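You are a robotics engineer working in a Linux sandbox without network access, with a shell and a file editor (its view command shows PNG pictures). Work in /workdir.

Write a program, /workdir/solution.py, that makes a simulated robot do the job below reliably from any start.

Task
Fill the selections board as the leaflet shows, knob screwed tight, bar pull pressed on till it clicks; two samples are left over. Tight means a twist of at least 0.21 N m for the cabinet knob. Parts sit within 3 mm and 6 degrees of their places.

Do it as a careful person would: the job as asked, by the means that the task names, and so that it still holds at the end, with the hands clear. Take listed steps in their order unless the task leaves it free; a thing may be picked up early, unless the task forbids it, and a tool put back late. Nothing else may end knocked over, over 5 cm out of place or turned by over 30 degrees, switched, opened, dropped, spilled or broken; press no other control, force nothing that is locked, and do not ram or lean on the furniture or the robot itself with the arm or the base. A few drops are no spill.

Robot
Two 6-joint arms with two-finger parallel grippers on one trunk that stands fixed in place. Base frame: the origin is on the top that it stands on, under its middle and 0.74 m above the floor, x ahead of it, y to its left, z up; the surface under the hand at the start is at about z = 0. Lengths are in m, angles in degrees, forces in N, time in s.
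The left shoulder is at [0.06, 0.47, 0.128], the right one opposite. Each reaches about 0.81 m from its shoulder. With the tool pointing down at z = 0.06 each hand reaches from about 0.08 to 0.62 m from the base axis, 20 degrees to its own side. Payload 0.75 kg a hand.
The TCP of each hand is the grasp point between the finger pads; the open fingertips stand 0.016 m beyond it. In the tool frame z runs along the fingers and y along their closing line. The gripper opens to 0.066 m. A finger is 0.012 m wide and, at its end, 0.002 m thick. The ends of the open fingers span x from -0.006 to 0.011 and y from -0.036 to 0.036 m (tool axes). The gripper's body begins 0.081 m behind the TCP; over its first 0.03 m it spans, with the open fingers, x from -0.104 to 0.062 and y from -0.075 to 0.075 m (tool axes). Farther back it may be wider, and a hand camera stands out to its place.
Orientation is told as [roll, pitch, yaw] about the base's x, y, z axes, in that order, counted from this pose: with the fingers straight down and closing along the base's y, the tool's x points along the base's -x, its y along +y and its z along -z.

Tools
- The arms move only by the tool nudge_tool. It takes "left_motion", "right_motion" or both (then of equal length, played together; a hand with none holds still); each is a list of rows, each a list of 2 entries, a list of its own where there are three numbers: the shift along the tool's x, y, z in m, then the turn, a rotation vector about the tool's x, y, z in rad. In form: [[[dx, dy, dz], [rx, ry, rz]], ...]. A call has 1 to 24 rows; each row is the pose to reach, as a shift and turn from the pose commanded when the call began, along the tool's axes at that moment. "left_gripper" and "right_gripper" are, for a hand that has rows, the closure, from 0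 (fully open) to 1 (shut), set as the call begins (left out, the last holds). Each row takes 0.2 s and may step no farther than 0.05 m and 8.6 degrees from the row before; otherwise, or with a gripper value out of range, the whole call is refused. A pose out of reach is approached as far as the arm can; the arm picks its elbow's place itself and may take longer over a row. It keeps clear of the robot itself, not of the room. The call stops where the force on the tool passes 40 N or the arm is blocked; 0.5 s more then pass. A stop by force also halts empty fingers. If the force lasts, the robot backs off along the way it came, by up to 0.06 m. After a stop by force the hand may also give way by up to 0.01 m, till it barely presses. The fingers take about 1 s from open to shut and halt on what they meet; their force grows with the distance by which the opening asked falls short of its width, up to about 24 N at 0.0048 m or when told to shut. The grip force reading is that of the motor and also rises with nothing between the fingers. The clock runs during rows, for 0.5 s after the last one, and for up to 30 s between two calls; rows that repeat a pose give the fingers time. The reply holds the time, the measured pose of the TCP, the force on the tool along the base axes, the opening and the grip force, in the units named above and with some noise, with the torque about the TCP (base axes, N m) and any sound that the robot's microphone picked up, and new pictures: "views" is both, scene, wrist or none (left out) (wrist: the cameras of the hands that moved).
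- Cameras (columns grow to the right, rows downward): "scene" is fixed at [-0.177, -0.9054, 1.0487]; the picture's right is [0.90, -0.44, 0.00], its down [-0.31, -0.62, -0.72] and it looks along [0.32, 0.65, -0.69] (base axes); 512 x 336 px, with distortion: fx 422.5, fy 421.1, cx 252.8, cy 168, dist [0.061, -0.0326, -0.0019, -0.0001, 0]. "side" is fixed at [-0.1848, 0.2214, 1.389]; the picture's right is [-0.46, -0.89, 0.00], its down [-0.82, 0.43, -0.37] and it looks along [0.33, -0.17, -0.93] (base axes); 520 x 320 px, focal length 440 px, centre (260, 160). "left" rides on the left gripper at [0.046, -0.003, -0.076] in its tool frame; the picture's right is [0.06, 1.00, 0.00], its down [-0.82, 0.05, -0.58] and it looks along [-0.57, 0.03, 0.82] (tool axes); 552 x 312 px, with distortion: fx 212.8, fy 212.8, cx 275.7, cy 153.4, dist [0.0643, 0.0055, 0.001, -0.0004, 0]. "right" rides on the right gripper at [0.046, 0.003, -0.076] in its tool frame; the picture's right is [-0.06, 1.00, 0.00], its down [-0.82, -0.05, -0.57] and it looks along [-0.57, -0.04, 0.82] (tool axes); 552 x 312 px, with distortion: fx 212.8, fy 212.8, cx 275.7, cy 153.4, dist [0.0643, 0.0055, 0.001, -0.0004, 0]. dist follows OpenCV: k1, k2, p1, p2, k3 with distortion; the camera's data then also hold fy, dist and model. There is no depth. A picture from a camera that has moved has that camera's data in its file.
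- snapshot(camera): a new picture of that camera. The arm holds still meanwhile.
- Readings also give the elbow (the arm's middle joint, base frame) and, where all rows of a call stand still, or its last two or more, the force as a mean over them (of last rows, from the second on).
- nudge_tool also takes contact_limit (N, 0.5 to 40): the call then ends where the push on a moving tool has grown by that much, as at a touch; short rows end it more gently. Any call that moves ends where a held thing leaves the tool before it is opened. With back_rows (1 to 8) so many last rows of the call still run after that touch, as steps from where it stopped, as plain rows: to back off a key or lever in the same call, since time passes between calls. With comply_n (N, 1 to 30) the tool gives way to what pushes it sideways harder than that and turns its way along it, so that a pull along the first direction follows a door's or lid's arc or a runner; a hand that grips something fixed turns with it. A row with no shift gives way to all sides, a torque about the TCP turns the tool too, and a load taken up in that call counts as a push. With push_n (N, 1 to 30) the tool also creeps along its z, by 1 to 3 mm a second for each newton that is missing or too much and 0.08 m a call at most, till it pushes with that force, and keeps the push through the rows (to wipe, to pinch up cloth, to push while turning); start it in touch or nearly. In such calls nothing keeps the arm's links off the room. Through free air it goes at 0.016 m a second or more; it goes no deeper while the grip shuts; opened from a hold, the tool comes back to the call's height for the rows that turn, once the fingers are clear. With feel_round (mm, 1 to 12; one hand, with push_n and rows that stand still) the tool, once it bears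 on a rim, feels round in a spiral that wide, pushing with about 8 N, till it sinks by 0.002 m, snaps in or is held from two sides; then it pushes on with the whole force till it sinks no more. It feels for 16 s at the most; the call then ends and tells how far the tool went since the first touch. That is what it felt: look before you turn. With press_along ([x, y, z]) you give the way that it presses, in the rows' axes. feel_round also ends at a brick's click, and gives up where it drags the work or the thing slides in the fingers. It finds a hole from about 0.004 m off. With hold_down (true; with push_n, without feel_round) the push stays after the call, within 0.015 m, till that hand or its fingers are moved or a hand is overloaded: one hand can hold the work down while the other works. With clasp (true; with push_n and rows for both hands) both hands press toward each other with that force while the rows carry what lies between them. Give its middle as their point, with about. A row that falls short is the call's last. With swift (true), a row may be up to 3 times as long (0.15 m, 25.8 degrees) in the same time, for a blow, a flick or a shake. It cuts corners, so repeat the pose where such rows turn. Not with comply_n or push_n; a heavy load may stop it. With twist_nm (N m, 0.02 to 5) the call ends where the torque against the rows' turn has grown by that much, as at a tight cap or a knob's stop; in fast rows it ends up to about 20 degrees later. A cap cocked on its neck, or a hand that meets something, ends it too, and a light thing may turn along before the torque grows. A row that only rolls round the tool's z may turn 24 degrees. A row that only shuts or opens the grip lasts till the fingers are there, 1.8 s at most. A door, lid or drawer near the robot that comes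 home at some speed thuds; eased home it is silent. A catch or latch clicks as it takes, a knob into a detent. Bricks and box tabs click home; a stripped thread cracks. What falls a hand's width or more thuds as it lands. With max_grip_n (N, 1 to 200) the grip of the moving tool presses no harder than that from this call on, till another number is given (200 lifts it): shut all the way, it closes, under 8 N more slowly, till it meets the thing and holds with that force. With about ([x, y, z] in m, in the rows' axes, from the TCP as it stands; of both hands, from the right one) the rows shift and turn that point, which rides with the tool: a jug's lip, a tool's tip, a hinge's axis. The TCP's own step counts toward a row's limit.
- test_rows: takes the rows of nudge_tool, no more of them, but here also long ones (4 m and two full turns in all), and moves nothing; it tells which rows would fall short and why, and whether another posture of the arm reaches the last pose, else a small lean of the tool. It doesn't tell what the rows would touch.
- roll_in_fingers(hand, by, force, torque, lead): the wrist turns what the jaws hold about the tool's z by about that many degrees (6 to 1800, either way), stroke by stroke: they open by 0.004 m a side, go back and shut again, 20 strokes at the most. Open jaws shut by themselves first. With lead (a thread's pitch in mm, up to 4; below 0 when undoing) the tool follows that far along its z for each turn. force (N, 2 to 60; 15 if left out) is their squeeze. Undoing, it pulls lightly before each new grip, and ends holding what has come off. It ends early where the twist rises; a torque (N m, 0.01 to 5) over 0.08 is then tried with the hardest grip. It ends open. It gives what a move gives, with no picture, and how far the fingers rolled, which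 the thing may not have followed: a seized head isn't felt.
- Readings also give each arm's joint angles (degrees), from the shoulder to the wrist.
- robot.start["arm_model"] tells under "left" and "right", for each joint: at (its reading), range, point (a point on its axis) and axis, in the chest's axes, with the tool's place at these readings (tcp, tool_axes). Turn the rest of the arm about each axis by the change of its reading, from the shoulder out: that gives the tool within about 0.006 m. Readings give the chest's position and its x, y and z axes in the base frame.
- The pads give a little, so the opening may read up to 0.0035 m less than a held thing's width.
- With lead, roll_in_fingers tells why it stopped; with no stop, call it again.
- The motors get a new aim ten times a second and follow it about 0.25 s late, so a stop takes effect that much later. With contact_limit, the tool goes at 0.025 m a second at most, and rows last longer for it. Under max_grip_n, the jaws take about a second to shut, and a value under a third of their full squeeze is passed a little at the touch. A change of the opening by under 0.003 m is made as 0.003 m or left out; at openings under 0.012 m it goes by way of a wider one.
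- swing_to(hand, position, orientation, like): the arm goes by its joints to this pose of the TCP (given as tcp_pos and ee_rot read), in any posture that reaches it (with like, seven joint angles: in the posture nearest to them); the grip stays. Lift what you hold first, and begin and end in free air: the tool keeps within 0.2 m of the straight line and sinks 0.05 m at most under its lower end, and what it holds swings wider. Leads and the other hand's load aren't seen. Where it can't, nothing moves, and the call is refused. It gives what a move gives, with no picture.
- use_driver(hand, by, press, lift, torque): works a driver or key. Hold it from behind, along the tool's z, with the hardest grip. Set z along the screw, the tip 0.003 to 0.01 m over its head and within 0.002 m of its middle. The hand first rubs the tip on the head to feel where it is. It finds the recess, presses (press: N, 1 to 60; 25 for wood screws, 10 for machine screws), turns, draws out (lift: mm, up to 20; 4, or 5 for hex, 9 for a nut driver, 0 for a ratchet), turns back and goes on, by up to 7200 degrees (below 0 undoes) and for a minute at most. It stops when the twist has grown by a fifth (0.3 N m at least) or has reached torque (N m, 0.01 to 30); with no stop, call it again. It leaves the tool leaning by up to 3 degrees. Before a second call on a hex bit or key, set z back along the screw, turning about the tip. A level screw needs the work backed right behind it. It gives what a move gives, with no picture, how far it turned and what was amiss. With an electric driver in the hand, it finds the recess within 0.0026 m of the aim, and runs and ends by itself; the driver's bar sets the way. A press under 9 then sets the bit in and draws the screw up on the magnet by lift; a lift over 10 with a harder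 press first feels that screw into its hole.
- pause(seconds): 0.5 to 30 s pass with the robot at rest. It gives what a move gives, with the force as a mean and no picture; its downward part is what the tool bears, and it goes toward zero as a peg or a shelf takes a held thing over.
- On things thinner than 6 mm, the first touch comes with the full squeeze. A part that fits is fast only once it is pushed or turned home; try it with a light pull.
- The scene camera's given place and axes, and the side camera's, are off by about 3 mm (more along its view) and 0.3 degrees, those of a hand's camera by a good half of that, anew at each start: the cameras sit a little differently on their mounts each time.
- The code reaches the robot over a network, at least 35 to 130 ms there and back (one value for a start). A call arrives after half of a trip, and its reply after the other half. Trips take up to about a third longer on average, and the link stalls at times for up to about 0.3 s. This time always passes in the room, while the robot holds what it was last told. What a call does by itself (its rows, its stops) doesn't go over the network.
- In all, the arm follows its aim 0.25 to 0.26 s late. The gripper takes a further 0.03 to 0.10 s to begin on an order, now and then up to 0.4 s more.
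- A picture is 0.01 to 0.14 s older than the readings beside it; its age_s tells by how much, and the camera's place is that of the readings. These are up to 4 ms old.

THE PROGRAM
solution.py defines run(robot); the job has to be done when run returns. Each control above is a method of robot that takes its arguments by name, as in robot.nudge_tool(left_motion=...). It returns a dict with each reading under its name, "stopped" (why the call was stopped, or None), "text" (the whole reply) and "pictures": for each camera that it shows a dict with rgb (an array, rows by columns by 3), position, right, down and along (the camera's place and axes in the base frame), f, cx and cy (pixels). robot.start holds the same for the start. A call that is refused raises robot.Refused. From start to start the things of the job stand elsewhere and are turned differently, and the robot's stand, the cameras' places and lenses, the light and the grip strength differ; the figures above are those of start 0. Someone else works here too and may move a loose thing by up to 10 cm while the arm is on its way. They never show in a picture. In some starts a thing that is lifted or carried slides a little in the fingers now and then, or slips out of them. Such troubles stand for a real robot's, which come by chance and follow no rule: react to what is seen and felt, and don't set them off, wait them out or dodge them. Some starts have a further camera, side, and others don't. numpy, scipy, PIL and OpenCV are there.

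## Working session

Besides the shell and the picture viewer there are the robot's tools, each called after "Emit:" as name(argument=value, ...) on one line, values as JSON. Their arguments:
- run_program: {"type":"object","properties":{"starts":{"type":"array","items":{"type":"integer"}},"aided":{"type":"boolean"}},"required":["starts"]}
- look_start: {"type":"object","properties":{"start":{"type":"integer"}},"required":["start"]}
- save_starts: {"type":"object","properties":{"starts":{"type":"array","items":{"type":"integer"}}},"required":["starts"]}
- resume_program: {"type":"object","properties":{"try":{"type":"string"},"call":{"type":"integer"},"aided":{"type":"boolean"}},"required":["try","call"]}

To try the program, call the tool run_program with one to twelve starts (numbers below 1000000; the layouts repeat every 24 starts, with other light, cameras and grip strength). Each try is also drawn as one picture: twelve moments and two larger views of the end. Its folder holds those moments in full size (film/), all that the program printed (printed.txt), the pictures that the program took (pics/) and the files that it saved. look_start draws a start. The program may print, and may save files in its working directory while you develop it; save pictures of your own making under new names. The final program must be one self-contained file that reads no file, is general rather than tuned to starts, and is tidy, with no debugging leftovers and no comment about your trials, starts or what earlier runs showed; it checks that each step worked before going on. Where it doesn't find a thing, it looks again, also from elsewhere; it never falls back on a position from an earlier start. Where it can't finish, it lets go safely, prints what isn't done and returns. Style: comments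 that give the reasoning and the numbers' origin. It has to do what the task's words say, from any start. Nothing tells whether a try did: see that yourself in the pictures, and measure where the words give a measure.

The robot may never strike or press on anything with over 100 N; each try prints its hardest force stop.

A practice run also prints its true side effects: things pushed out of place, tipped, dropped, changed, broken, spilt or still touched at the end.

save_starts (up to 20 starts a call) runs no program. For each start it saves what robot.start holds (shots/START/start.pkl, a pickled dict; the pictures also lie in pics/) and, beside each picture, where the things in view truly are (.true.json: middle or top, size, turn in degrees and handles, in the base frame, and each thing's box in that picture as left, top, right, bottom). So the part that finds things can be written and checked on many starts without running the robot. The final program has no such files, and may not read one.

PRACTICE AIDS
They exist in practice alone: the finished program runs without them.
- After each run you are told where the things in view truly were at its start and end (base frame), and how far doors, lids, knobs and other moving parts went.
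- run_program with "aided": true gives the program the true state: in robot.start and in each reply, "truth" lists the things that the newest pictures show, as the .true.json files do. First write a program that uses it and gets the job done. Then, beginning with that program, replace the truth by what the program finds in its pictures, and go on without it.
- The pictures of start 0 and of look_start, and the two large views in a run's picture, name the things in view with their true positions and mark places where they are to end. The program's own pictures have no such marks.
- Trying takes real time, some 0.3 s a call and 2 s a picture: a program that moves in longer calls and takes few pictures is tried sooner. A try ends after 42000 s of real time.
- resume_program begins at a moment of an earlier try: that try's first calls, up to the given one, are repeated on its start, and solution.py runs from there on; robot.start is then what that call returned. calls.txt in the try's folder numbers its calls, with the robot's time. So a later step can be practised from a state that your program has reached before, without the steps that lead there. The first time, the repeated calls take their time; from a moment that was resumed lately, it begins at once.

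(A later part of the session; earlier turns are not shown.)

```bash
cd /workdir && cat src/25_fingers.py src/30_board.py src/50_hand.py
```

```text
# --------------------------------------------------------------------------------------
# The fingers as their own camera sees them
# --------------------------------------------------------------------------------------
OPEN = 66 * MM
TIP = 16 * MM  # how far the fingertips stand beyond the TCP

# One finger's outline in the tool's frame, y counted from its pad: a point on the outer
# ridge, the near and the far corner of the tip, and a point on the far inner edge.
FINGER = np.array([[15.9, 21, -23.4], [8.9, 0.1, 16.2], [-1.3, -0.1, 15.9], [-20.9, 5.45, -38.4]]) * MM


def finger_outlines(width):
    return [(FINGER + [0, width / 2, 0]) * [1, side, 1] for side in (-1, 1)]


def finger_mask(view, mount, width):
    """The pixels hidden by the fingers and by the round feet that they stand on."""
    mask = np.zeros(view.rgb.shape[:2], np.uint8)
    for side, outline in zip((-1, 1), finger_outlines(width)):
        ridge, near, far, inner = view.pixels(apply(inverse(mount), outline))
        foot = view.pixels(apply(inverse(mount), np.array(
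            [[24 * MM, side * (width / 2 + y), -41.5 * MM] for y in (8 * MM, 20 * MM)])))
        down = far + 3 * (inner - far)
        for corners in ([near + 5 * (ridge - near), near, far, down],
                        [foot[0] + 20 * (foot[1] - foot[0]), foot[0], down]):
            polygon = np.array(corners + [down + [side * 2000, 0]])
            cv2.fillPoly(mask, [np.round(polygon).astype(np.int32)], 1)
    return cv2.dilate(mask, np.ones((5, 5), np.uint8))


def fit_fingers(view, mount, width):
    """The camera's mount shifted so that the fingers' outlines fit, and the share that does."""
    parts = []
    for side, (ridge, near, far, inner) in zip((-1, 1), finger_outlines(width)):
        for a, b, outward, count in ((near, ridge, [1, 0, 1], 30), (near, far, [0, -side, 0], 8),
                                     (far, inner, [0, -side, 0], 30)):
            along = np.linspace(0.15, 0.85, count)[:, None]
            parts.append(Edges(a + along * (b - a), unit(b - a), outward))
    edges = Edges.joined(parts)
    bright = np.sqrt(view.rgb.astype(np.float32).mean(axis=2))
    for reach in (12, 8, 4, 2, 2):
        uv, normal = view.normals(inverse(mount), edges)
        offset, height = nearest_peak(*profiles(bright, uv, normal, reach), reach)
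        found = uv + offset[:, None] * normal
        for number in range(4):
            miss, jacobian = slopes(lambda steps: ((view.pixels(
                (edges.points - mount[:3, 3] - steps[:, None]) @ mount[:3, :3]) - found)
                * normal).sum(axis=-1), 3)
            weight = np.clip(height, 0, 2) / (1 + (miss / (reach * 0.5**number)) ** 2) + 1e-6
            mount = shifted(mount, -np.linalg.solve(jacobian.T @ (jacobian * weight[:, None]),
                                                    jacobian.T @ (weight * miss)))
    return mount, np.mean((abs(miss) < 0.5) & (height > 0.5))


# --------------------------------------------------------------------------------------
# The board. Its frame has the origin on the table under its middle, x toward the leaflet
# and y to the left. The figures were measured by triangulation from hand-camera pictures.
# --------------------------------------------------------------------------------------
BOARD_SIZE = (219 * MM, 348.6 * MM)
BOARD_TOP, RECESS_FLOOR = 18 * MM, 12 * MM
DOOR_MIDDLE, DOOR_SIZE, DOOR_TOP = np.array([40, -103]) * MM, (113.7 * MM, 115.6 * MM), 30 * MM
STUD, STUD_FOOT, STUD_TOP = np.array([40, -95]) * MM, 24 * MM, 45 * MM
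PINS, PIN_TOP = np.array([40, -146]) * MM, 38 * MM  # midway between the two pins
LABELS = np.array([[-28, 100], [-28, 0], [-28, -103], [-99.1, 100], [-99.1, -72]]) * MM
LABEL_SHAPE = rectangle(11.4 * MM, 56.3 * MM)

# Which sample goes into which recess, in the order of the leaflet's steps 2 to 5.
RECESSES = {
    "oak": ((40, 135), rectangle(111 * MM, 46.9 * MM)),
    "walnut": ((40, 68), rectangle(111 * MM, 46.9 * MM)),
    "marble": ((72, 0), rectangle(45.9 * MM, 45.9 * MM)),
    "granite": ((8, 0), rectangle(45.9 * MM, 45.9 * MM)),
    "teal": ((-68, 135), regular(42.8 * MM, 6)),
    "orange": ((-68, 68), regular(42.8 * MM, 6)),
    "green": ((-68, -12), regular(38.7 * MM, 28)),
    "blue": ((-68, -72), regular(38.7 * MM, 28)),
    "yellow": ((-68, -132), regular(38.7 * MM, 28)),
}
RECESS_RIMS = {name: np.array(at) * MM + shape for name, (at, shape) in RECESSES.items()}
DOOR_RIM = DOOR_MIDDLE + rectangle(*DOOR_SIZE)
DOOR_PANEL = STUD + rectangle(49.8 * MM, 39.8 * MM)

# Every edge faces its brighter side. The label tells recesses (their number), outlines
# that show only against what lies behind them (-2) and the rest (-1).
BOARD_EDGES = Edges.joined(
    [rim(shape, BOARD_TOP, 4 * MM, 1, number) for number, shape in enumerate(RECESS_RIMS.values())]
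    + [rim(at + LABEL_SHAPE, BOARD_TOP, 4 * MM, -1, -1) for at in LABELS]
    + [rim(DOOR_PANEL, DOOR_TOP, 4 * MM, 1, -1), rim(DOOR_RIM, DOOR_TOP, 5 * MM, -1, -2),
       rim(rectangle(*BOARD_SIZE), BOARD_TOP, 7 * MM, 1, -2)])


def board_edges(eye, blockers):
    """The edges that can be seen from eye, past these (body, pose) pairs; all in the board's frame."""
    edges = BOARD_EDGES
    points, sight = edges.points, eye - edges.points
    low = points[:, 2] < DOOR_TOP - MM
    facing = (sight * edges.outward).sum(axis=1) * np.where(low, 1, -1) > 0
    crossing = points + sight * ((DOOR_TOP - points[:, 2]) / sight[:, 2])[:, None]
    hidden = low & (abs(crossing[:, :2] - DOOR_MIDDLE) < np.add(DOOR_SIZE, 3 * MM) / 2).all(1)
    for body, T in blockers:
        local = apply(inverse(T), np.vstack([eye, points]))
        hidden |= body.pierced(local[1:], local[0], False, 2 * MM)
    return edges[~(hidden | facing & (edges.labels == -2))]


def fit_board(view, camera, spread, pivot, blockers=()):
    """The camera's pose in the board's frame that lays the board's edges on the picture.

    The search begins at camera, which may be off by spread (shift, and turn about pivot).
    Returns the pose, its information matrix and the share of the edge points found."""
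    edges = board_edges(camera[:3, 3], blockers)
    bright = view.logs()[..., 0].copy()
    uv, normal = view.normals(inverse(camera), edges)
    seen = view.clear(uv)
    if seen.sum() < 25:
        return camera, None, 0.0
    every = 1 + seen.sum() // 200
    points, normal = edges.points[seen][::every], normal[seen][::every]
    doubt = view.focal[0] * max(spread[3:].max(), spread[0] / np.linalg.norm(camera[:3, 3] - pivot))
    blurs = [blur for blur in (5, 5, 4, 3, 3, 2, 2, 1.5, 1.5, 1, 1) if blur < 1.5 + doubt / 2]
    gradients = {}
    for blur in set(blurs):
        smooth = cv2.GaussianBlur(bright, (0, 0), blur)
        free = cv2.dilate(view.hidden, np.ones((int(2 * blur) + 1,) * 2, np.uint8)) == 0
        gradients[blur] = np.dstack([cv2.Sobel(smooth, cv2.CV_32F, 1 - k, k, scale=blur / 8) * free
                                     for k in (0, 1)])

    def score(steps, number):
        uv = view.pixels(apply(inverse(moved(camera, steps, pivot)), points))
        rise = (sample(gradients[blurs[number]], uv) * normal).sum(axis=-1)
        return np.tanh(rise / 0.05).mean(axis=1)

    def misses(cameras):
        return ((view.pixels(apply(inverse(cameras), points)) - found) * normal).sum(axis=-1)

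    step = evolve(score, spread, len(blurs), *((6000, 1200) if spread[3] > DEG else (1000, 300)))
    for reach in (3, 2, 2, 2):
        uv, normal = view.normals(inverse(moved(camera, step, pivot)), edges)
        seen = view.clear(uv)
        if seen.sum() < 25:
            return camera, None, 0.0
        points, uv, normal = edges.points[seen], uv[seen], normal[seen]
        offset, height = nearest_peak(*profiles(bright, uv, normal, reach), reach)
        found = uv + offset[:, None] * normal
        trust = np.clip(height / 0.12, 0, 1) * (height > 0.03)
        for _ in range(3):
            miss, jacobian = slopes(lambda steps: misses(moved(camera, step + steps, pivot)), 6)
            weight = trust / (1 + (miss / (0.2 * reach)) ** 2)
            step = step - np.linalg.solve(jacobian.T @ (jacobian * weight[:, None]) + np.diag(spread**-2),
                                          jacobian.T @ (weight * miss) + step / spread**2)
    camera = moved(camera, step, pivot)
    miss, jacobian = slopes(lambda steps: misses(moved(camera, steps)), 6)
    # Neighbouring edge points err together, hence 0.5 px where a single one gives 0.2 px.
    information = jacobian.T @ (jacobian * weight[:, None]) / 0.5**2 + 100 * np.eye(6)
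    return camera, information, np.mean((abs(miss) < 0.7) & (trust > 0.2))


def board_template(pixel):
    """Brightness and warmth of the board from above, against those of the table."""
    half = int(0.23 / pixel)
    image = np.zeros((2 * half + 1, 2 * half + 1, 2), np.float32)

    def paint(polygon, value):
        cv2.fillPoly(image, [np.round((polygon[:, ::-1] / pixel + half) * 16).astype(np.int32)],
                     value, shift=4)

    paint(rectangle(*BOARD_SIZE), (-0.35, -0.4))
    for shape in RECESS_RIMS.values():
        paint(shape, (-0.55, -0.4))
    for shape in [DOOR_RIM] + [at + LABEL_SHAPE for at in LABELS]:
        paint(shape, (0.1, -0.15))
    return image


def locate_board(view):
    """A first guess of the board's pose: correlate its plan with the picture laid flat."""
    pixel = 4 * MM
    xs, ys = np.arange(-0.1, 0.7, pixel), np.arange(-0.48, 0.48, pixel)
    uv = view.project(np.stack(np.broadcast_arrays(xs[:, None], ys, BOARD_TOP), axis=-1))
    seen = view.clear(uv).astype(np.float32)[..., None]

    def band(image, weight):
        def mean(blur):
            total = cv2.GaussianBlur(weight, (0, 0), blur)[..., None] + 1e-3
            return cv2.GaussianBlur(image * weight, (0, 0), blur) / total
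        return np.clip((mean(1.2) - mean(7)) * np.float32([1, 2]), -0.3, 0.3) * weight

    flat = band(sample(view.logs(), uv)[..., :2], seen)
    plan = board_template(pixel)
    plan = band(plan, np.ones_like(plan[..., :1]))
    half, best = len(plan) // 2, (-np.inf, None)
    for yaw in range(-40, 41, 4):
        spin = cv2.getRotationMatrix2D((half, half), yaw, 1)
        match = cv2.matchTemplate(flat, cv2.warpAffine(plan, spin, plan.shape[:2]), cv2.TM_CCORR)
        row, column = np.unravel_index(match.argmax(), match.shape)
        if match.max() > best[0]:
            best = match.max(), flat_pose(xs[row + half], ys[column + half], 0, yaw * DEG)
    return best[1]


# --------------------------------------------------------------------------------------
# One arm: what its readings truly mean, and how to move it
# --------------------------------------------------------------------------------------
# How far an arm may be off what it reads: its six joints' zeros, its base against the board
# (shift, turn) and its camera on the gripper (shift, turn). The wrist has the large errors.
ERROR_SPREAD = np.r_[np.array([0.6, 0.8, 0.8, 3, 3, 3]) * DEG,
                     np.array([50, 50, 5]) * MM, np.array([0.8, 0.8, 8]) * DEG,
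                     np.array([2, 2, 2]) * MM, np.array([0.2, 0.2, 0.2]) * DEG]


class Hand:
    def __init__(self, robot, side):
        self.robot, self.side = robot, side
        self.chain = Chain(robot.start, side)
        self.note(robot.start)
        self.command = self.read
        self.camera_read = inverse(self.read) @ View(robot.start["pictures"][side]).read
        self.base_guess = pose()
        self.errors = np.zeros(len(ERROR_SPREAD))
        self.sightings = []
        self.finger_shifts = []

    def note(self, reply):
        angles = Rotation.from_euler("xyz", reply[self.side + "_ee_rot"], degrees=True)
        self.read = pose(reply[self.side + "_tcp_pos"], angles.as_matrix() @ TOOL_DOWN)
        self.width = reply[self.side + "_width"]
        self.force = np.array(reply[self.side + "_ft_force"], float)
        self.torque = np.array(reply[self.side + "_ft_torque"], float)
        self.reply = reply

    # ---- the error model ----
    def base(self, errors=None):
        """The robot's base frame in the board's frame."""
        errors = self.errors if errors is None else errors
        return moved(self.base_guess, errors[..., 6:12], np.zeros(3))

    def mount(self, errors=None):
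        """The camera in the tool's frame."""
        errors = self.errors if errors is None else errors
        return moved(self.camera_read, errors[..., 12:])

    def tool_at(self, q):
        return self.base() @ self.chain.forward(q + self.errors[:6])

    def joints_for(self, tool):
        return self.chain.joints(inverse(self.base()) @ tool) - self.errors[:6]

    @property
    def tool(self):
        """Where the tool truly is, in the board's frame."""
        return self.tool_at(self.chain.joints(self.read))

    @property
    def aim(self):
        """Where the tool has been told to be."""
        return self.tool_at(self.chain.joints(self.command))

    def calibrate(self):
        """Fit the errors to all sightings of the board so far."""
        q, seen, information = map(np.array, zip(*self.sightings))
        # Play in the joints leaves about 0.3 mm and 0.06 degrees that no fixed error explains.
        play = np.diag([0.3 * MM] * 3 + [0.06 * DEG] * 3) ** 2
        whiten = np.swapaxes(np.linalg.cholesky(np.linalg.inv(np.linalg.inv(information) + play)), 1, 2)

        def misses(steps):
            errors = self.errors + steps
            cameras = (self.base(errors)[:, None] @ self.chain.forward(q + errors[:, None, :6])
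                       @ self.mount(errors)[:, None])
            gaps = difference(cameras.reshape(-1, 4, 4), np.tile(seen, (len(steps), 1, 1)))
            return (whiten @ gaps.reshape(len(steps), -1, 6, 1)).reshape(len(steps), -1)

        prior, centre = 1 / ERROR_SPREAD**2, np.zeros(len(ERROR_SPREAD))
        if self.finger_shifts:
            prior[12:15], centre[12:15] = 1 / (0.4 * MM) ** 2, np.median(self.finger_shifts, axis=0)
        for number in range(5):
            miss, jacobian = slopes(misses, len(ERROR_SPREAD))
            size = (miss**2).reshape(-1, 6).mean(axis=1)
            weight = np.repeat(1 / (1 + size / 3) if number else np.ones_like(size), 6)
            self.errors = self.errors - np.linalg.solve(
                jacobian.T @ (jacobian * weight[:, None]) + np.diag(prior),
                jacobian.T @ (weight * miss) + prior * (self.errors - centre))
        return np.sqrt(size)

    def look(self):
        """A new picture, placed in the board's frame, with the fingers masked."""
        view = View(self.robot.snapshot(camera=self.side)["pictures"][self.side])
        both = np.array([self.read, view.read @ inverse(self.camera_read)])
        view.joints = self.chain.joints(both).mean(axis=0)
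        view.hand, view.width = self, self.width
        view.pose = self.tool_at(view.joints) @ self.mount()
        view.hidden = finger_mask(view, self.mount(), self.width)
        return view

    # ---- motion ----
    def play(self, aims, closure=None, **options):
        """One call: a row for each of these poses of the tool (board's frame)."""
        commands = self.chain.forward(self.joints_for(np.array(aims)))
        if np.isnan(commands).any():
            raise Trouble("a pose is out of the arm's reach")
        steps = difference(inverse(self.command) @ commands, pose())
        options[self.side + "_motion"] = [[s[:3].tolist(), s[3:].tolist()] for s in steps]
        if closure is not None:
            options[self.side + "_gripper"] = float(np.clip(closure, 0, 1))
        reply = self.robot.nudge_tool(**options)
        self.note(reply)
        self.command = self.read if reply["stopped"] else commands[-1]
        return reply["stopped"]

    def follow(self, aims, **options):
        """Play a path of any length; 20 rows a call keep its turn under half a circle."""
        for first in range(0, len(aims), 20):
            stopped = self.play(aims[first:first + 20], **options)
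            if stopped:
                return stopped
        return None

    def line(self, goal, stride=30 * MM, start=None):
        """Rows along the straight line to goal."""
        start = self.aim if start is None else start
        gap = difference(goal, start)
        count = int(max(np.linalg.norm(gap[:3]) / stride, np.linalg.norm(gap[3:]) / (6 * DEG))) + 1
        return list(moved(start, np.arange(1, count + 1)[:, None] / count * gap))

    def arc(self, goal, start=None):
        """Rows along a straight line of the joints: never out of reach between two good poses."""
        a, b = self.joints_for(np.array([self.aim if start is None else start, goal]))
        fine = self.tool_at(a + np.linspace(0, 1, 21)[:, None] * (b - a))
        gaps = difference(fine[1:], fine[:-1])
        count = int(20 * max(np.linalg.norm(gaps[:, :3], axis=1).max() / (40 * MM),
                             np.linalg.norm(gaps[:, 3:], axis=1).max() / (7.5 * DEG))) + 1
        return list(self.tool_at(a + np.arange(1, count + 1)[:, None] / count * (b - a)))
```

```bash
cd /workdir && cat src/40_parts.py
```

```text
# --------------------------------------------------------------------------------------
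# The parts: their colours and shapes, and fitting them to pictures
# --------------------------------------------------------------------------------------
# Mean and spread of log brightness, warmth and greenness, each against the table's own.
# Taken that way they hold for every camera and light. Shade makes the first spread wide.
COLOURS = {
    "table": ((-0.15, 0.01, 0.0), (0.3, 0.04, 0.012)),
    "board": ((-0.4, -0.25, -0.05), (0.3, 0.04, 0.015)),
    "other": ((-0.5, 0.0, 0.0), (1.0, 0.5, 0.15)),
    "oak": ((-0.33, 0.41, 0.03), (0.22, 0.08, 0.02)),
    "walnut": ((-0.95, 0.31, -0.05), (0.22, 0.08, 0.02)),
    "marble": ((0.0, -0.14, -0.04), (0.22, 0.04, 0.012)),
    "granite": ((-1.35, -0.1, -0.06), (0.35, 0.09, 0.025)),
    "ash": ((-0.5, -0.12, -0.04), (0.18, 0.04, 0.012)),
    "teal": ((-0.58, -0.72, 0.21), (0.25, 0.15, 0.05)),
    "orange": ((-0.47, 0.68, -0.08), (0.25, 0.13, 0.025)),
    "green": ((-0.5, -0.08, 0.18), (0.25, 0.05, 0.025)),
    "blue": ((-0.85, -0.72, -0.1), (0.3, 0.1, 0.025)),
    "yellow": ((-0.35, 0.74, 0.25), (0.22, 0.09, 0.025)),
    "pink": ((-0.33, 0.17, -0.19), (0.22, 0.07, 0.025)),
    "brass": ((-0.6, 0.7, 0.16), (0.4, 0.12, 0.025)),
}


def colour_chances(view, table):
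    """For each colour, the chance that a pixel has it."""
    logs = cv2.GaussianBlur(view.logs(), (0, 0), 0.7) - np.float32(table)
    fits = {}
    for name, (mean, spread) in COLOURS.items():
        distance = (((logs - np.float32(mean)) / np.float32(spread)) ** 2).sum(axis=-1)
        fits[name] = (1 + distance / 5) ** -4 / np.float32(np.prod(spread))
    total = sum(fits.values())
    return {name: fit / total for name, fit in fits.items()}


class Body:
    """A union of convex pieces, each a polygon stacked up as (scale, height) rings."""

    def __init__(self, *pieces, spacing=2.5 * MM):
        rows, self.planes, corners = [], [], []
        for polygon, rings in pieces:
            grid = np.array([np.c_[polygon * scale, np.full(len(polygon), z)] for scale, z in rings])
            ahead = np.roll(grid, -1, axis=1)
            walls = unit(np.cross(ahead[1:] - grid[1:], grid[1:] - grid[:-1]))
            cap = np.broadcast_to(UP, walls[:1].shape)
            faces = np.concatenate([-cap, walls, cap])
            level = (grid, ahead, faces[:-1], faces[1:])
            rising = (grid[:-1], grid[1:], np.roll(walls, 1, axis=1), walls)
            for group in (level, rising):
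                for a, b, one, other in zip(*(x.reshape(-1, 3) for x in group)):
                    count = max(1, int(np.linalg.norm(b - a) / spacing))
                    rows += [(a + (k + 0.5) / count * (b - a), unit(b - a), one, other)
                             for k in range(count)]
            normals = faces.reshape(-1, 3)
            corners.append(grid.reshape(-1, 3))
            self.planes.append((normals, (corners[-1] @ normals.T).max(axis=0)))
        self.points, self.tangents, self.one, self.other = np.array(rows).transpose(1, 0, 2)
        self.corners = np.concatenate(corners)

    def pierced(self, points, eye, beyond, margin=-0.2 * MM):
        """Whether the sight lines to points meet a piece before them, or (beyond) anywhere."""
        hit = np.zeros(len(points), bool)
        for normals, offsets in self.planes:
            gap, rate = offsets + margin - normals @ eye, (points - eye) @ normals.T + 1e-12
            enter = np.where(rate < 0, gap / rate, 0).max(axis=1)
            leave = np.where(rate > 0, gap / rate, np.inf if beyond else 1).min(axis=1)
            hit |= enter < leave
        return hit

    def edges(self, eye):
        """The outline (label 1) and the sharp creases (label 0) as seen from eye."""
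        sight = eye - self.points
        one, other = (sight * self.one).sum(axis=1) > 0, (sight * self.other).sum(axis=1) > 0
        outline = (one != other) & ~self.pierced(self.points, eye, True)
        crease = (one & other & ((self.one * self.other).sum(axis=1) < 0.6)
                  & ~self.pierced(self.points, eye, False))
        across = unit(np.cross(self.tangents, sight))
        across *= np.sign((across * (self.one + self.other)).sum(axis=1, keepdims=True))
        return Edges(self.points, self.tangents, across, outline.astype(int))[outline | crease]

    def tops(self, eye, up, gap):
        """Points gap inside the rims of the upturned faces that are seen from eye."""
        face, beside = np.vstack([self.one, self.other]), np.vstack([self.other, self.one])
        points = np.vstack([self.points, self.points])
        cosine = (face * beside).sum(axis=1, keepdims=True)
        keep = ((face @ up > 0.6) & ((unit(eye - points) * face).sum(axis=1) > 0.2)
                & (cosine[:, 0] < 0.9))
        points = (points - gap * unit(beside - cosine * face))[keep]
        return points[~self.pierced(points, eye, False)]


def prism(polygon, height, foot=0.0):
    return polygon, [(1, foot), (1, height)]


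def disc(diameter):
    return regular(diameter, 32)


class Part:
    """A loose thing. Its frame is that of its seated attitude, the origin under its middle."""

    def __init__(self, name, colour, body, period, rest=pose()):
        self.name, self.colour, self.body = name, colour, body
        self.period = period  # the turn after which it looks the same on the table; 0 if round
        self.rest = rest  # how it lies on the table
        self.height = body.corners[:, 2].max()
        self.pose = None  # where it was last seen
        self.seated = False


def make_parts():
    slab = Body(prism(rectangle(110 * MM, 46 * MM), 19 * MM))
    square = Body(prism(rectangle(45 * MM, 45 * MM), 20 * MM))
    hexagon = Body(prism(regular(42 * MM, 6), 18 * MM))
    puck = Body(prism(disc(38 * MM), 18 * MM))
    knob = Body(prism(disc(15 * MM), 16 * MM),
                (disc(32 * MM), [(1, 15 * MM), (1, 26 * MM), (26 / 32, 29 * MM)]))
    post = rectangle(13 * MM, 13 * MM)
    pull = Body(prism(rectangle(100 * MM, 13 * MM), 33 * MM, 20 * MM),
                *(prism(post + [x, 0], 21 * MM) for x in (-32 * MM, 32 * MM)))
    on_its_side = pose([0, 16.5 * MM, 6.5 * MM], turn(0, 90 * DEG))
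    parts = ([Part(name, name, slab, 180 * DEG) for name in ("oak", "walnut", "ash")]
             + [Part(name, name, square, 90 * DEG) for name in ("marble", "granite")]
             + [Part(name, name, hexagon, 60 * DEG) for name in ("teal", "orange")]
             + [Part(name, name, puck, 0) for name in ("green", "blue", "yellow", "pink")]
             + [Part("backplate", "brass", Body(prism(disc(34 * MM), 10 * MM)), 0),
                Part("knob", "brass", knob, 0), Part("pull", "brass", pull, 360 * DEG, on_its_side)])
    return {part.name: part for part in parts}


def stepped(T, frame, steps):
    """T after steps that are told in, and turn about the origin of, frame."""
    return frame @ moved(pose(), steps) @ inverse(frame) @ T


def seen_edges(part, view, T):
    return part.body.edges(apply(inverse(T), view.pose[None, :3, 3])[0])


def colour_scores(part, views, T, poses):
    """For poses near T: is the part's colour just inside its top and not just outside its outline?

    The sides don't count: they lie in shade or mirror the table."""
    sums, counts, sizes = np.zeros((2, len(poses))), np.zeros((2, len(poses))), np.zeros((2, 1))
    for view in views:
        eye = apply(inverse(T), view.pose[None, :3, 3])[0]
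        gap = 2.2 * np.linalg.norm(eye) / view.focal[0]  # 2.2 px clear an edge's blur
        edges = part.body.edges(eye)
        outside = (edges.points + gap * edges.outward)[edges.labels == 1]
        for k, points in enumerate((part.body.tops(eye, T[2, :3], gap), outside)):
            if len(points):
                uv = view.pixels(apply(inverse(view.pose) @ poses, points))
                clear = view.clear(uv)
                sums[k] += (sample(view.chances[part.colour], uv) * clear).sum(axis=1)
                counts[k] += clear.sum(axis=1)
                sizes[k] += len(points)
    inner, outer = sums / np.maximum(counts, 1)
    return (inner - outer) * np.minimum(counts / (0.25 * sizes + 1), 1).prod(axis=0)


def match_colour(part, views, T, frame, spread, rounds=5):
    """The pose within about spread of T whose outline best rings the part's colour."""
    free = np.eye(6)[np.asarray(spread) > 0]
    step = evolve(lambda steps, _: colour_scores(part, views, T, stepped(T, frame, steps @ free)),
                  free @ spread, rounds, 100 * len(free), 40 * len(free))
    T = stepped(T, frame, step @ free)
    return T, colour_scores(part, views, T, T[None])[0]


def match_edges(part, views, T, frame, spread):
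    """T refined on the pictures' edges, and the share of its outline that lies on one."""
    spread = np.maximum(spread, 1e-7)
    step, share = np.zeros(6), 0.0
    for reach in (2.5, 2, 1.5):
        now, matches = stepped(T, frame, step), []
        for view in views:
            edges = seen_edges(part, view, now)
            uv, normal = view.normals(inverse(view.pose) @ now, edges)
            seen = view.clear(uv)
            if seen.any():
                steps, rise = profiles(view.opponents, uv[seen], normal[seen], reach)
                offset, height = nearest_peak(steps, np.linalg.norm(rise, axis=-1), reach)
                matches.append((view, edges[seen], uv[seen] + offset[:, None] * normal[seen],
                                normal[seen], np.clip(height / 0.1, 0, 1) * (height > 0.035)))
        if not matches:
            return T, 0.0
        trust = np.concatenate([match[4] for match in matches])
        outline = np.concatenate([match[1].labels for match in matches]) == 1

        def misses(steps):
            poses = stepped(T, frame, step + steps)
            return np.hstack([((view.pixels(apply(inverse(view.pose) @ poses, edges.points)) - found)
                               * normal).sum(axis=-1) for view, edges, found, normal, _ in matches])

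        for _ in range(3):
            miss, jacobian = slopes(misses, 6)
            weight = trust / (1 + (miss / (0.35 * reach)) ** 2)
            step = step - np.linalg.solve(jacobian.T @ (jacobian * weight[:, None]) + np.diag(spread**-2),
                                          jacobian.T @ (weight * miss) + step / spread**2)
        share = ((abs(miss) < 0.9) & (trust > 0) & outline).sum() / max(outline.sum(), 25)
    return stepped(T, frame, step), share


def lying_near(part, views, at, reach):
    """The best pose of a part that lies on the table near the point at, and its colour score."""
    tries = []
    for yaw in np.arange(0, max(part.period, 1e-3), 15 * DEG):
        T = flat_pose(at[0], at[1], 0, yaw) @ part.rest
        grid = np.arange(-reach, reach + 1e-6, 3 * MM)
        shifts = np.array([(x, y, 0, 0, 0, 0) for x in grid for y in grid])
        scores = colour_scores(part, views, T, moved(T, shifts))
        tries.append((scores.max(), moved(T, shifts[scores.argmax()])))
    spread = np.array([2 * MM, 2 * MM, 0, 0, 0, 6 * DEG if part.period else 0])
    best = sorted(tries, key=lambda entry: -entry[0])[:2]
    return max((match_colour(part, views, T, pose((T @ inverse(part.rest))[:3, 3]), spread, 4)
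                for _, T in best), key=lambda entry: entry[1])
```

```bash
cd /workdir && cat dev/x0.py dev/x2.py dev/x3.py dev/common.py dev/mk.sh
```

```text
class Trouble(Exception): pass
TRUTH={};LAST=[0]
def short(n): return {'knob backplate':'backplate','cabinet knob':'knob','bar pull':'pull','selections board':'board','selections leaflet':'leaflet'}.get(n,n.split()[0])
class Rb:
    def __init__(s,robot): s.r=robot;s.start=robot.start;s.take(robot.start);s.n=0;s.f=open('log.txt','w')
    def take(s,r):
        for t in r.get('truth') or []: TRUTH[short(t['name'])]=t
        return r
    def __getattr__(s,n):
        def call(**k):
            r=s.take(getattr(s.r,n)(**k));s.n+=1
            side='left' if 'left_motion' in k or k.get('hand')=='left' else 'right'
            extra=[l for l in r['text'].split('\n') if 'joints allow' not in l and not l.startswith(('left_','right_','chest','time','stops so far','picture')) and l]
            if n!='snapshot':
                print(s.n,r['time_s'],n[:5],side[0],len(k.get(side+'_motion',[])),{a:(round(b,3) if isinstance(b,float) else b) for a,b in k.items() if 'motion' not in a},r[side+'_tcp_pos'],r[side+'_ft_force'],r[side+'_width'],extra,file=s.f,flush=True)
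            return r
        return call
def looking(hand,at,yaw,lean,roll,dist,row=55):
    R=turn(2,yaw*DEG)@turn(0,roll*DEG)@tool_axes(0,lean*DEG)
    m=hand.mount();sight=R@m[:3,:3]@unit(np.array([0,(row-153.4)/212.8,1]))
    return pose(np.array(at)-sight*dist-R@m[:3,3],R)
def ok(hand,T): return hand.chain.margin(hand.joints_for(T))>4*DEG
def table_of(V):
    g=np.mgrid[-0.16:0.16:0.01,-0.35:0.35:0.01].reshape(2,-1).T;g=g[(abs(g)>[0.125,0.19]).any(1)];P=np.c_[g,0*g[:,0]];o=[]
    for v in V:
        uv=v.project(P);ok=v.clear(uv)&(unit(v.pose[:3,3]-P)[:,2]>0.6)
        if ok.any(): o.append(sample(v.logs(),uv[ok][None])[0])
    return np.median(np.concatenate(o),0)
def see(h,tag='',**kw):
    v=h.look();tab=h.table
    v.chances=colour_chances(v,tab)
    r,g,b=np.moveaxis(v.rgb.astype(np.float32)/np.float32(np.exp(tab[0])),-1,0)
    v.opponents=np.dstack([(r+g+b)/3,1.5*(r-b),2*g-r-b]);keep(tag,v,table=tab,tool=h.tool,**kw);LAST[0]=v;return v
def park(h):
    sg=1 if h.side=='left' else -1
    h.follow(h.arc(h.base()@pose([0.34,sg*0.42,0.25],TOOL_DOWN)))
def setup(robot,sides):
    robot=Rb(robot);H={s:Hand(robot,s) for s in('left','right')}
    for h in H.values(): park(h)
    for s in sides:
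        h=H[s];sg=1 if s=='left' else -1
        h.follow(h.arc(pose([0.22,sg*0.10,0.24],tool_axes(-sg*25*DEG))))
        v=h.look();b=locate_board(v);h.base_guess=inverse(b);v.pose=h.base_guess@v.pose;V=[]
        def sight(v,spread):
            f=fit_board(v,v.pose,np.repeat(spread,3),v.pose[:3,3]+0.1*v.pose[:3,2]);V.append(v)
            m,sh=fit_fingers(v,h.camera_read,h.width)
            if sh>0.6: h.finger_shifts.append((m-h.camera_read)[:3,3])
            if f and f[2]>0.6: h.sightings.append((v.joints,f[0],f[1]));h.calibrate()
        sight(v,(0.012,2.5*DEG))
        for at,yaw,lean,roll,dist in (((-20,40),-70,15,0,0.26),((-40,30),-30,5,12,0.22),((-50,60),10,15,0,0.22),((0,80),-110,5,-10,0.22),((-40,60),-70,25,15,0.19),((-40,90),-45,-5,-12,0.19),((20,60),-90,0,10,0.2)):
            T=looking(h,[at[0]*MM,sg*at[1]*MM,BOARD_TOP],sg*yaw,lean,sg*roll,dist)
            if not ok(h,T): continue
            h.follow(h.arc(T));sight(h.look(),(0.006,1.5*DEG) if len(h.sightings)<4 else (0.002,0.5*DEG))
        for v in V: v.pose=h.tool_at(v.joints)@h.mount()
        h.table=table_of(V);park(h)
    global B
    B=np.array(TRUTH['board']['centre'])*[1,1,0]
    return robot,H
def true_pose(part):
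    t=TRUTH[part.name];c=np.array(t['centre'])-B
    return flat_pose(c[0],c[1],0,(t['yaw']+90+(90 if part.name=='pull' else 0))*DEG)@part.rest
def tell(name):
    t=TRUTH[name];return f"{((np.array(t['centre'])-B)*1000).round()} y{t['yaw']} t{t['tilt']}"
def mmd(d): return np.r_[d[:3]*1000,d[3:]/DEG].round(1)
def travel(h,T,z=0.11):
    up=lambda T:pose([T[0,3],T[1,3],max(z,T[2,3])],T[:3,:3])
    a=up(h.aim);return h.follow(h.line(a)+h.arc(up(T),a)+h.line(T,start=up(T)))
def settle(h,goal,tol=1.0*MM,n=3):
    for k in range(n):
        d=difference(goal,h.tool)
        if np.linalg.norm(d[:3])<tol and np.linalg.norm(d[3:])<0.6*DEG: break
        h.play([moved(h.aim,d)]*2)
    return difference(h.tool,goal)
def closure(w): return 1-w/OPEN
def grip_pose(T,part,yaw,lean=0,depth=9*MM):
    gx=0 if part.name=='knob' else 3.8*MM
    R=tool_axes(yaw,lean);c=T[:3,3]+T[:3,2]*(part.height-depth)
    return pose(c-R@[gx,0,TIP],R)
def refit(h,part,T,tag):
    v=see(h,tag,name=part.name);fr=pose((T@inverse(part.rest))[:3,3])
    T,sc=lying_near(part,[v],fr[:3,3],0.009);T,sh=match_edges(part,[v],T,fr,np.array([5*MM,5*MM,2*MM,0,0,0.2 if part.period else 0]))
    DATA[-1]['fit']=T;return T,sc,sh
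def inhand(h,part,G,tag='held'):
    v=see(h,tag,name=part.name);tool=v.pose@inverse(h.mount());fr=tool@pose([3.8*MM,0,12*MM])
    sp=np.array([2*MM,0.5*MM,2*MM,0.5*DEG,3*DEG,0.7*DEG if part.period else 0])
    T,sh=match_edges(part,[v],tool@G,fr,sp);sc=colour_scores(part,[v],T,T[None])[0]
    T2,sc2=match_colour(part,[v],tool@G,fr,np.array([2*MM,0.5*MM,2*MM,0,3*DEG,0]))
    T2,sh2=match_edges(part,[v],T2,fr,sp)
    if sh2>sh+0.1: T,sh,sc=T2,sh2,sc2
    DATA[-1]['fit']=T;return inverse(tool)@T,sc,sh
def pick(h,part,want,T=None,depth=9*MM,lean=0):
    T=true_pose(part) if T is None else T
    def G(T):
        yaw=want+wrap(yaw_of(T)+(np.pi/2 if part.period==60*DEG else 0)-want,part.period) if part.period else want
        return grip_pose(T,part,yaw,lean,depth)
    h.play([h.aim],closure=0)
    travel(h,shifted(G(T),[0,0,0.05]));T,sc,sh=refit(h,part,T,'hover')
    if sc<0.4:
        print('moved');T=true_pose(part);travel(h,shifted(G(T),[0,0,0.05]));T,sc,sh=refit(h,part,T,'hover')
    h.follow(h.line(shifted(G(T),[0,0,0.015])));settle(h,shifted(G(T),[0,0,0.015]));T2,sc,sh=refit(h,part,T,'low')
    if sc<0.4: print('moved late');return pick(h,part,want,None,depth,lean)
    g=G(T2);h.play([moved(h.aim,difference(g,h.tool))]*2);e=settle(h,g,n=2)
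    h.play([h.aim]*6,closure=1);G0=inverse(h.tool)@T2
    h.follow(h.line(shifted(h.aim,[0,0,0.05])))
    G1,sc2,sh2=inhand(h,part,G0)
    print(part.name,'pick',mmd(difference(T2,T))[:3],e.__mul__(1000)[:3].round(1),'w',h.width,h.reply[h.side+'_gripper_force'],'held',mmd(difference(G1,G0)),round(sc2,2),round(sh2,2))
    return G1
def seat_pose(name,z): return flat_pose(RECESSES[name][0][0]*MM,RECESSES[name][0][1]*MM,z,0)
def sym(part,G,h,yaw):
    # relabel the part's frame so that its seat needs the tool near this yaw
    cur=yaw_of(inverse(G)@pose((0,0,0),TOOL_DOWN));d=yaw-cur
    if part.period: d=np.round(d/part.period)*part.period
    return G@pose((0,0,0),turn(2,-d))

BOARD=[pose()];SEATED=[]
def sight_board(h,v,blockers,at,wide):
    b=BOARD[0];cam=inverse(b)@v.pose
    spread=np.array([4*MM,4*MM,0.7*MM,0.15*DEG,0.15*DEG,1*DEG] if wide else [1*MM,1*MM,0.7*MM,0.15*DEG,0.15*DEG,0.25*DEG])
    c,info,share=fit_board(v,cam,spread,at,[(body,inverse(b)@T) for body,T in blockers]+SEATED)
    if share>0.5: BOARD[0]=v.pose@inverse(c)
    return share
SIDEWAYS=np.array([1,0,0,1,0,1])*2*DEG
def descent(h,aim,up=None):
    """rows of the standard approach that ends at aim"""
    up=UP if up is None else up
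    heights=np.array([30,30,30,26,22,18,13.5,9,4.5,0,0])*MM;side=np.array([1,1,1,2/3,1/3,0,0,0,0,0,0])
    q=h.joints_for(pose(aim[:3,3]+heights[:,None]*up,aim[:3,:3]))-side[:,None]*SIDEWAYS
    rows=list(h.tool_at(q));return h.line(shifted(h.aim,0.02*up))+h.line(rows[0],start=shifted(h.aim,0.02*up))+rows[1:]

def resync(h):
    for d in([0,0,0.004],[0.004,0,0.002],[-0.004,0,0.002]):
        h.command=h.read
        if h.play([shifted(h.aim,np.array(d)*k) for k in(0.5,1)],contact_limit=0.5): return True
    print('no resync')
def insert(h,p,G,seat,entry,out,tol=0.5*MM,push=0.007,tries=5):
    name=p.name
    goal=lambda z:BOARD[0]@shifted(seat,[0,0,z])@inverse(G)
    travel(h,goal(entry+0.04));G,sc,sh=inhand(h,p,G,'over');v=LAST[0];s0=sight_board(h,v,[(p.body,h.tool@G)],seat[:3,3],True)
    lead=np.zeros(6);lead[2]=-0.002;n=0;hz=entry+0.003
    for attempt in range(tries):
        for k in range(4):
            if h.play(descent(h,moved(goal(hz),lead))): raise Trouble('stop')
            b0=BOARD[0];G0=G
            G,sc,sh=inhand(h,p,G,'hover');v=LAST[0];tool=v.pose@inverse(h.mount());s1=sight_board(h,v,[(p.body,tool@G)],seat[:3,3],False)
            e=difference(tool,b0@shifted(seat,[0,0,hz])@inverse(G0));n+=1;lead-=e*max(1/n**0.7,0.35)
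            e=difference(inverse(BOARD[0])@tool@G,shifted(seat,[0,0,hz]))
            print(' ',name,k,mmd(e),round(sh,2),round(s1,2),mmd(difference(BOARD[0]@seat,seat)),(difference(G,G0)*1000)[:3].round(1),file=out)
            if np.hypot(*e[:2])<tol and abs(e[2])<MM and (abs(e[5])<0.3*DEG or not p.period): break
        h.play(descent(h,moved(goal(entry-0.002),lead)));r1=mmd(difference(inverse(BOARD[0])@h.tool@G,seat))
        h.play(h.line(shifted(h.aim,[0,0,-push]),0.002)+[shifted(h.aim,[0,0,-push])]);r2=mmd(difference(inverse(BOARD[0])@h.tool@G,seat))
        good=r2[2]<entry*1000-3.5
        print(name,k+1,r1[[0,1,2,5]],r2[[0,1,2,5]],h.force,'IN' if good else '')
        if good: break
    return G,good
def say(h,tag=''):
    print(tag,h.reply['time_s'],h.force,h.torque,h.width,[l[:230] for l in h.reply['text'].split('\n') if 'joints allow' not in l and not l.startswith(('left_','right_','chest','time','stops so')) and l])
def spin(h,deg,down=0):
    n=int(abs(deg)/22)+1
    return [h.aim@pose([0,0,down*k/n],turn(2,deg*DEG*k/n)) for k in range(1,n+1)]
def play_spin(h,deg,down=0,**kw):
    n=int(abs(deg)/22)+1
    kw[h.side+'_motion']=[[[0,0,down*k/n],[0,0,deg*DEG*k/n]] for k in range(1,n+1)]
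    r=h.robot.nudge_tool(**kw);h.note(r);h.command=h.read if r['stopped'] else h.command@pose([0,0,down],turn(2,deg*DEG))
def run(robot):
    robot,H=setup(robot,['right']);P=make_parts();h=H['right'];out=open('detail.txt','w')
    try:
        p=P['backplate'];G=pick(h,p,30*DEG,depth=6*MM);G=sym(p,G,h,90*DEG)
        seat=pose([*STUD,STUD_FOOT])
        G,good=insert(h,p,G,seat,STUD_TOP-STUD_FOOT,out)
        if not good: return
        z=(inverse(BOARD[0])@h.tool@G)[2,3]-STUD_FOOT
        h.play(h.line(shifted(h.aim,[0,0,-z]),0.003))
        h.play([h.aim]*3,closure=closure(0.040));h.follow(h.line(shifted(h.tool,[0,0,0.05])))
        SEATED.append((p.body,seat))
        p=P['knob'];G=pick(h,p,30*DEG,depth=17*MM);G=sym(p,G,h,170*DEG);print((G@[0,0,0,1])*1000)
        seat=pose([*STUD,STUD_FOOT+0.01]);rel=lambda:mmd(difference(inverse(BOARD[0])@h.tool@G,seat))[:5]
        G,good=insert(h,p,G,seat,STUD_TOP-STUD_FOOT-0.01,out,tol=0.3*MM,push=0.0005,tries=1);say(h);print(h.chain.joints(h.read)/DEG)
        see(h,'k',name='knob');print(tell('knob'))
        for k in range(3):
            play_spin(h,85,0.0003);say(h,'spin');G,sc,sh=inhand(h,p,G,'k');print(((h.tool@G)[:3,3]*1000).round(1),(G[:3,3]*1000).round(1),tell('knob'))
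        for k in range(12):
            h.play([h.aim]*3,closure=closure(0.042))
            q6=h.chain.joints(h.command)[5]/DEG
            play_spin(h,(-150-q6)/2);play_spin(h,(-150-q6)/2)
            h.play([h.aim]*4,closure=1)
            for j in range(2):
                play_spin(h,150,0.0004,twist_nm=0.2)
                if h.reply['stopped']: break
            G,sc,sh=inhand(h,p,G,'k');print(k,h.torque,h.force,((h.tool@G)[:3,3]*1000).round(1),(G[:3,3]*1000).round(1),tell('knob'),h.reply['time_s'])
            if h.reply['stopped']: say(h);break
        h.play([h.aim]*3,closure=closure(0.042));q6=h.chain.joints(h.command)[5]/DEG;play_spin(h,(-100-q6)/2);play_spin(h,(-100-q6)/2);h.play([h.aim]*4,closure=1)
        for k in range(24):
            play_spin(h,3);see(h,'k',name='knob');print(h.torque[2],((h.chain.joints(h.command)-h.chain.joints(h.read))[5]/DEG).round(1),TRUTH['knob']['yaw'],TRUTH['board']['yaw'],[l for l in h.reply['text'].split('\n') if 'sound' in l or 'stopped' in l],end='; ')
    finally: dump()
def post_grip(post,al=33*DEG,sB=8*MM,tB=-1.5*MM):
    z=-np.array([0,np.cos(al),np.sin(al)]);x=np.array([0,np.sin(al),-np.cos(al)]);R=np.c_[x,np.cross(z,x),z]
    return pose(np.array([post,tB,sB])-R@[-1.3*MM,0,15.9*MM],R)
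def scene(tag):
    DATA.append(dict(tag='scene',rgb=RB[0].snapshot(camera='scene')['pictures']['scene']['rgb']))
RB=[0]
def slow(h,T,**k): return h.follow(h.line(T,0.008)+[T],**k)
def run(robot):
    robot,H=setup(robot,['right']);RB[0]=robot;P=make_parts();h=H['right'];out=open('detail.txt','w')
    try:
        p=P['pull'];T=true_pose(p);spot=(h.base()@[0.40,-0.52,0,1])[:3]
        def hover(T,g):
            travel(h,shifted(T@g,[0,0,0.04]));T2,sc,sh=refit(h,p,T,'hover')
            if sc<0.4: T=true_pose(p);travel(h,shifted(T@g,[0,0,0.04]));T2,sc,sh=refit(h,p,T,'hover')
            return T2
        def grab(T,g,w):
            h.play([h.aim],closure=closure(w));T=hover(T,g);lead=np.zeros(6);up=-(T@g)[:3,2];up=unit(up+UP)
            for k in range(3):
                h.play(descent(h,moved(shifted(T@g,up*0.014),lead),up));lead-=difference(h.tool,shifted(T@g,up*0.014))*(1,0.7,0.5)[k]
                if k<2:
                    T2,sc,sh=refit(h,p,T,'low')
                    if sc<0.4: print('moved');return grab(true_pose(p),g,w)
                    T=T2
            h.play(descent(h,moved(T@g,lead),up));e=mmd(difference(h.tool,T@g));refit(h,p,T,'at')
            h.play([h.aim]*6,closure=1);G0=inverse(h.tool)@T;slow(h,shifted(h.aim,[0,0,0.035]));G,sc,sh=inhand(h,p,G0)
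            print('grab',e,h.width,mmd(difference(G,G0)),round(sc,2),round(sh,2),tell('pull'));return G
        def m(T): return h.chain.margin(h.joints_for(T))
        # a yaw at the spot from which both the lying and the standing pose can be reached
        best=max(((min(m(flat_pose(*spot,y)@p.rest@post_grip(0.032)),m(flat_pose(*spot,y)@pose((0,0,0),turn(0,5*DEG))@post_grip(0.032))),y) for y in np.arange(-180,180,15)*DEG));print(np.array(best)/DEG)
        L=flat_pose(*spot,best[1])@p.rest
        opts=[]
        for sg in(1,-1):
            R=np.c_[[sg,0,0],np.cross([0,-1,0],[sg,0,0]),[0,-1,0]];g=pose(np.array([0,-3*MM,26.5*MM])-R@[3.8*MM,0,TIP],R);opts.append((min(m(T@g),m(L@g)),sg,g))
        g=max(opts)[2];G=grab(T,g,0.036)
        travel(h,shifted(L@inverse(G),[0,0,0.02]),0.09);slow(h,shifted(L@inverse(G),[0,0,-0.004]));h.play([h.aim]*4,closure=closure(0.03));slow(h,shifted(h.aim,[0,0,0.04]))
        G=grab(L,post_grip(0.032),0.032);scene('a')
        S=flat_pose(*spot,best[1])@pose((0,0,0),turn(0,3*DEG))
        a=shifted(h.aim,[0,0,0.04]);b=shifted(S@inverse(G),[0,0,0.05]);h.follow(h.line(a)+h.line(b,start=a));G,sc,sh=inhand(h,p,G,'turned');scene('b')
        lead=np.zeros(6)
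        for k in range(2):
            t=shifted(S@inverse(G),[0,0,0.012]);h.play(descent(h,moved(t,lead)));lead-=difference(h.tool,t)*(1,0.7)[k]
        h.play(descent(h,moved(shifted(S@inverse(G),[0,0,0.0]),lead)));print('down',mmd(difference(h.tool@G,S)),h.force);G,sc,sh=inhand(h,p,G,'down');print(tell('pull'));scene('c')
        h.play([h.aim]*5,closure=closure(0.032));see(h,'open',name='pull');print(tell('pull'))
        back=unit(-h.aim[:3,2]*[1,1,0.7]);slow(h,shifted(h.aim,back*0.04));slow(h,shifted(h.aim,[0,0,0.04]));see(h,'away',name='pull');print(tell('pull'));scene('d')
        if TRUTH['pull']['tilt']>10: return
        p.rest=pose();p.period=180*DEG;T=flat_pose(*(np.array(TRUTH['pull']['centre'])-B)[:2],0,best[1]);seat=pose([*PINS,DOOR_TOP]);opts=[]
        for y in(0,np.pi):
            for y2 in(0,np.pi):
                R=tool_axes(y);g=pose(np.array([0,0,21*MM])-R@[3.8*MM,0,TIP],R);opts.append((min(m(T@g),m(seat@pose((0,0,0),turn(2,y2))@g)),y,y2,g))
        _,y,y2,g=max(opts);G=grab(T,g,0.036)@pose((0,0,0),turn(2,y2))
        G,good=insert(h,p,G,seat,PIN_TOP-DOOR_TOP,out,push=0.005,tries=3);say(h)
        for k in range(9):
            h.play([shifted(h.aim,[0,0,-0.001]),shifted(h.aim,[0,0,-0.002])]);G,sc,sh=inhand(h,p,G,'press');say(h,f'{(h.tool@G)[2,3]*1000:.1f} {G[2,3]*1000:.1f} {tell("pull")}')
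            if h.force[2]>30: break
        h.play([h.tool]*3);h.play([h.aim]*3,closure=closure(0.024));slow(h,shifted(h.aim,[0,0,0.05]));see(h,'end',name='pull');print(tell('pull'))
    finally: dump()
import pickle
np.set_printoptions(precision=2,suppress=True,linewidth=220)
DATA=[]
def keep(tag,view,**kw):
    h=view.hand
    DATA.append(dict(tag=tag,side=h.side,rgb=view.rgb,read=view.read,pose=view.pose,focal=view.focal,centre=view.centre,dist=view.dist,joints=view.joints,width=view.width,mount=h.mount(),camera_read=h.camera_read,**kw))
def dump(): pickle.dump(DATA,open('data.pkl','wb'))
#!/bin/bash
cd /workdir; cat src/[0-8]*.py "$@" > solution.py
```

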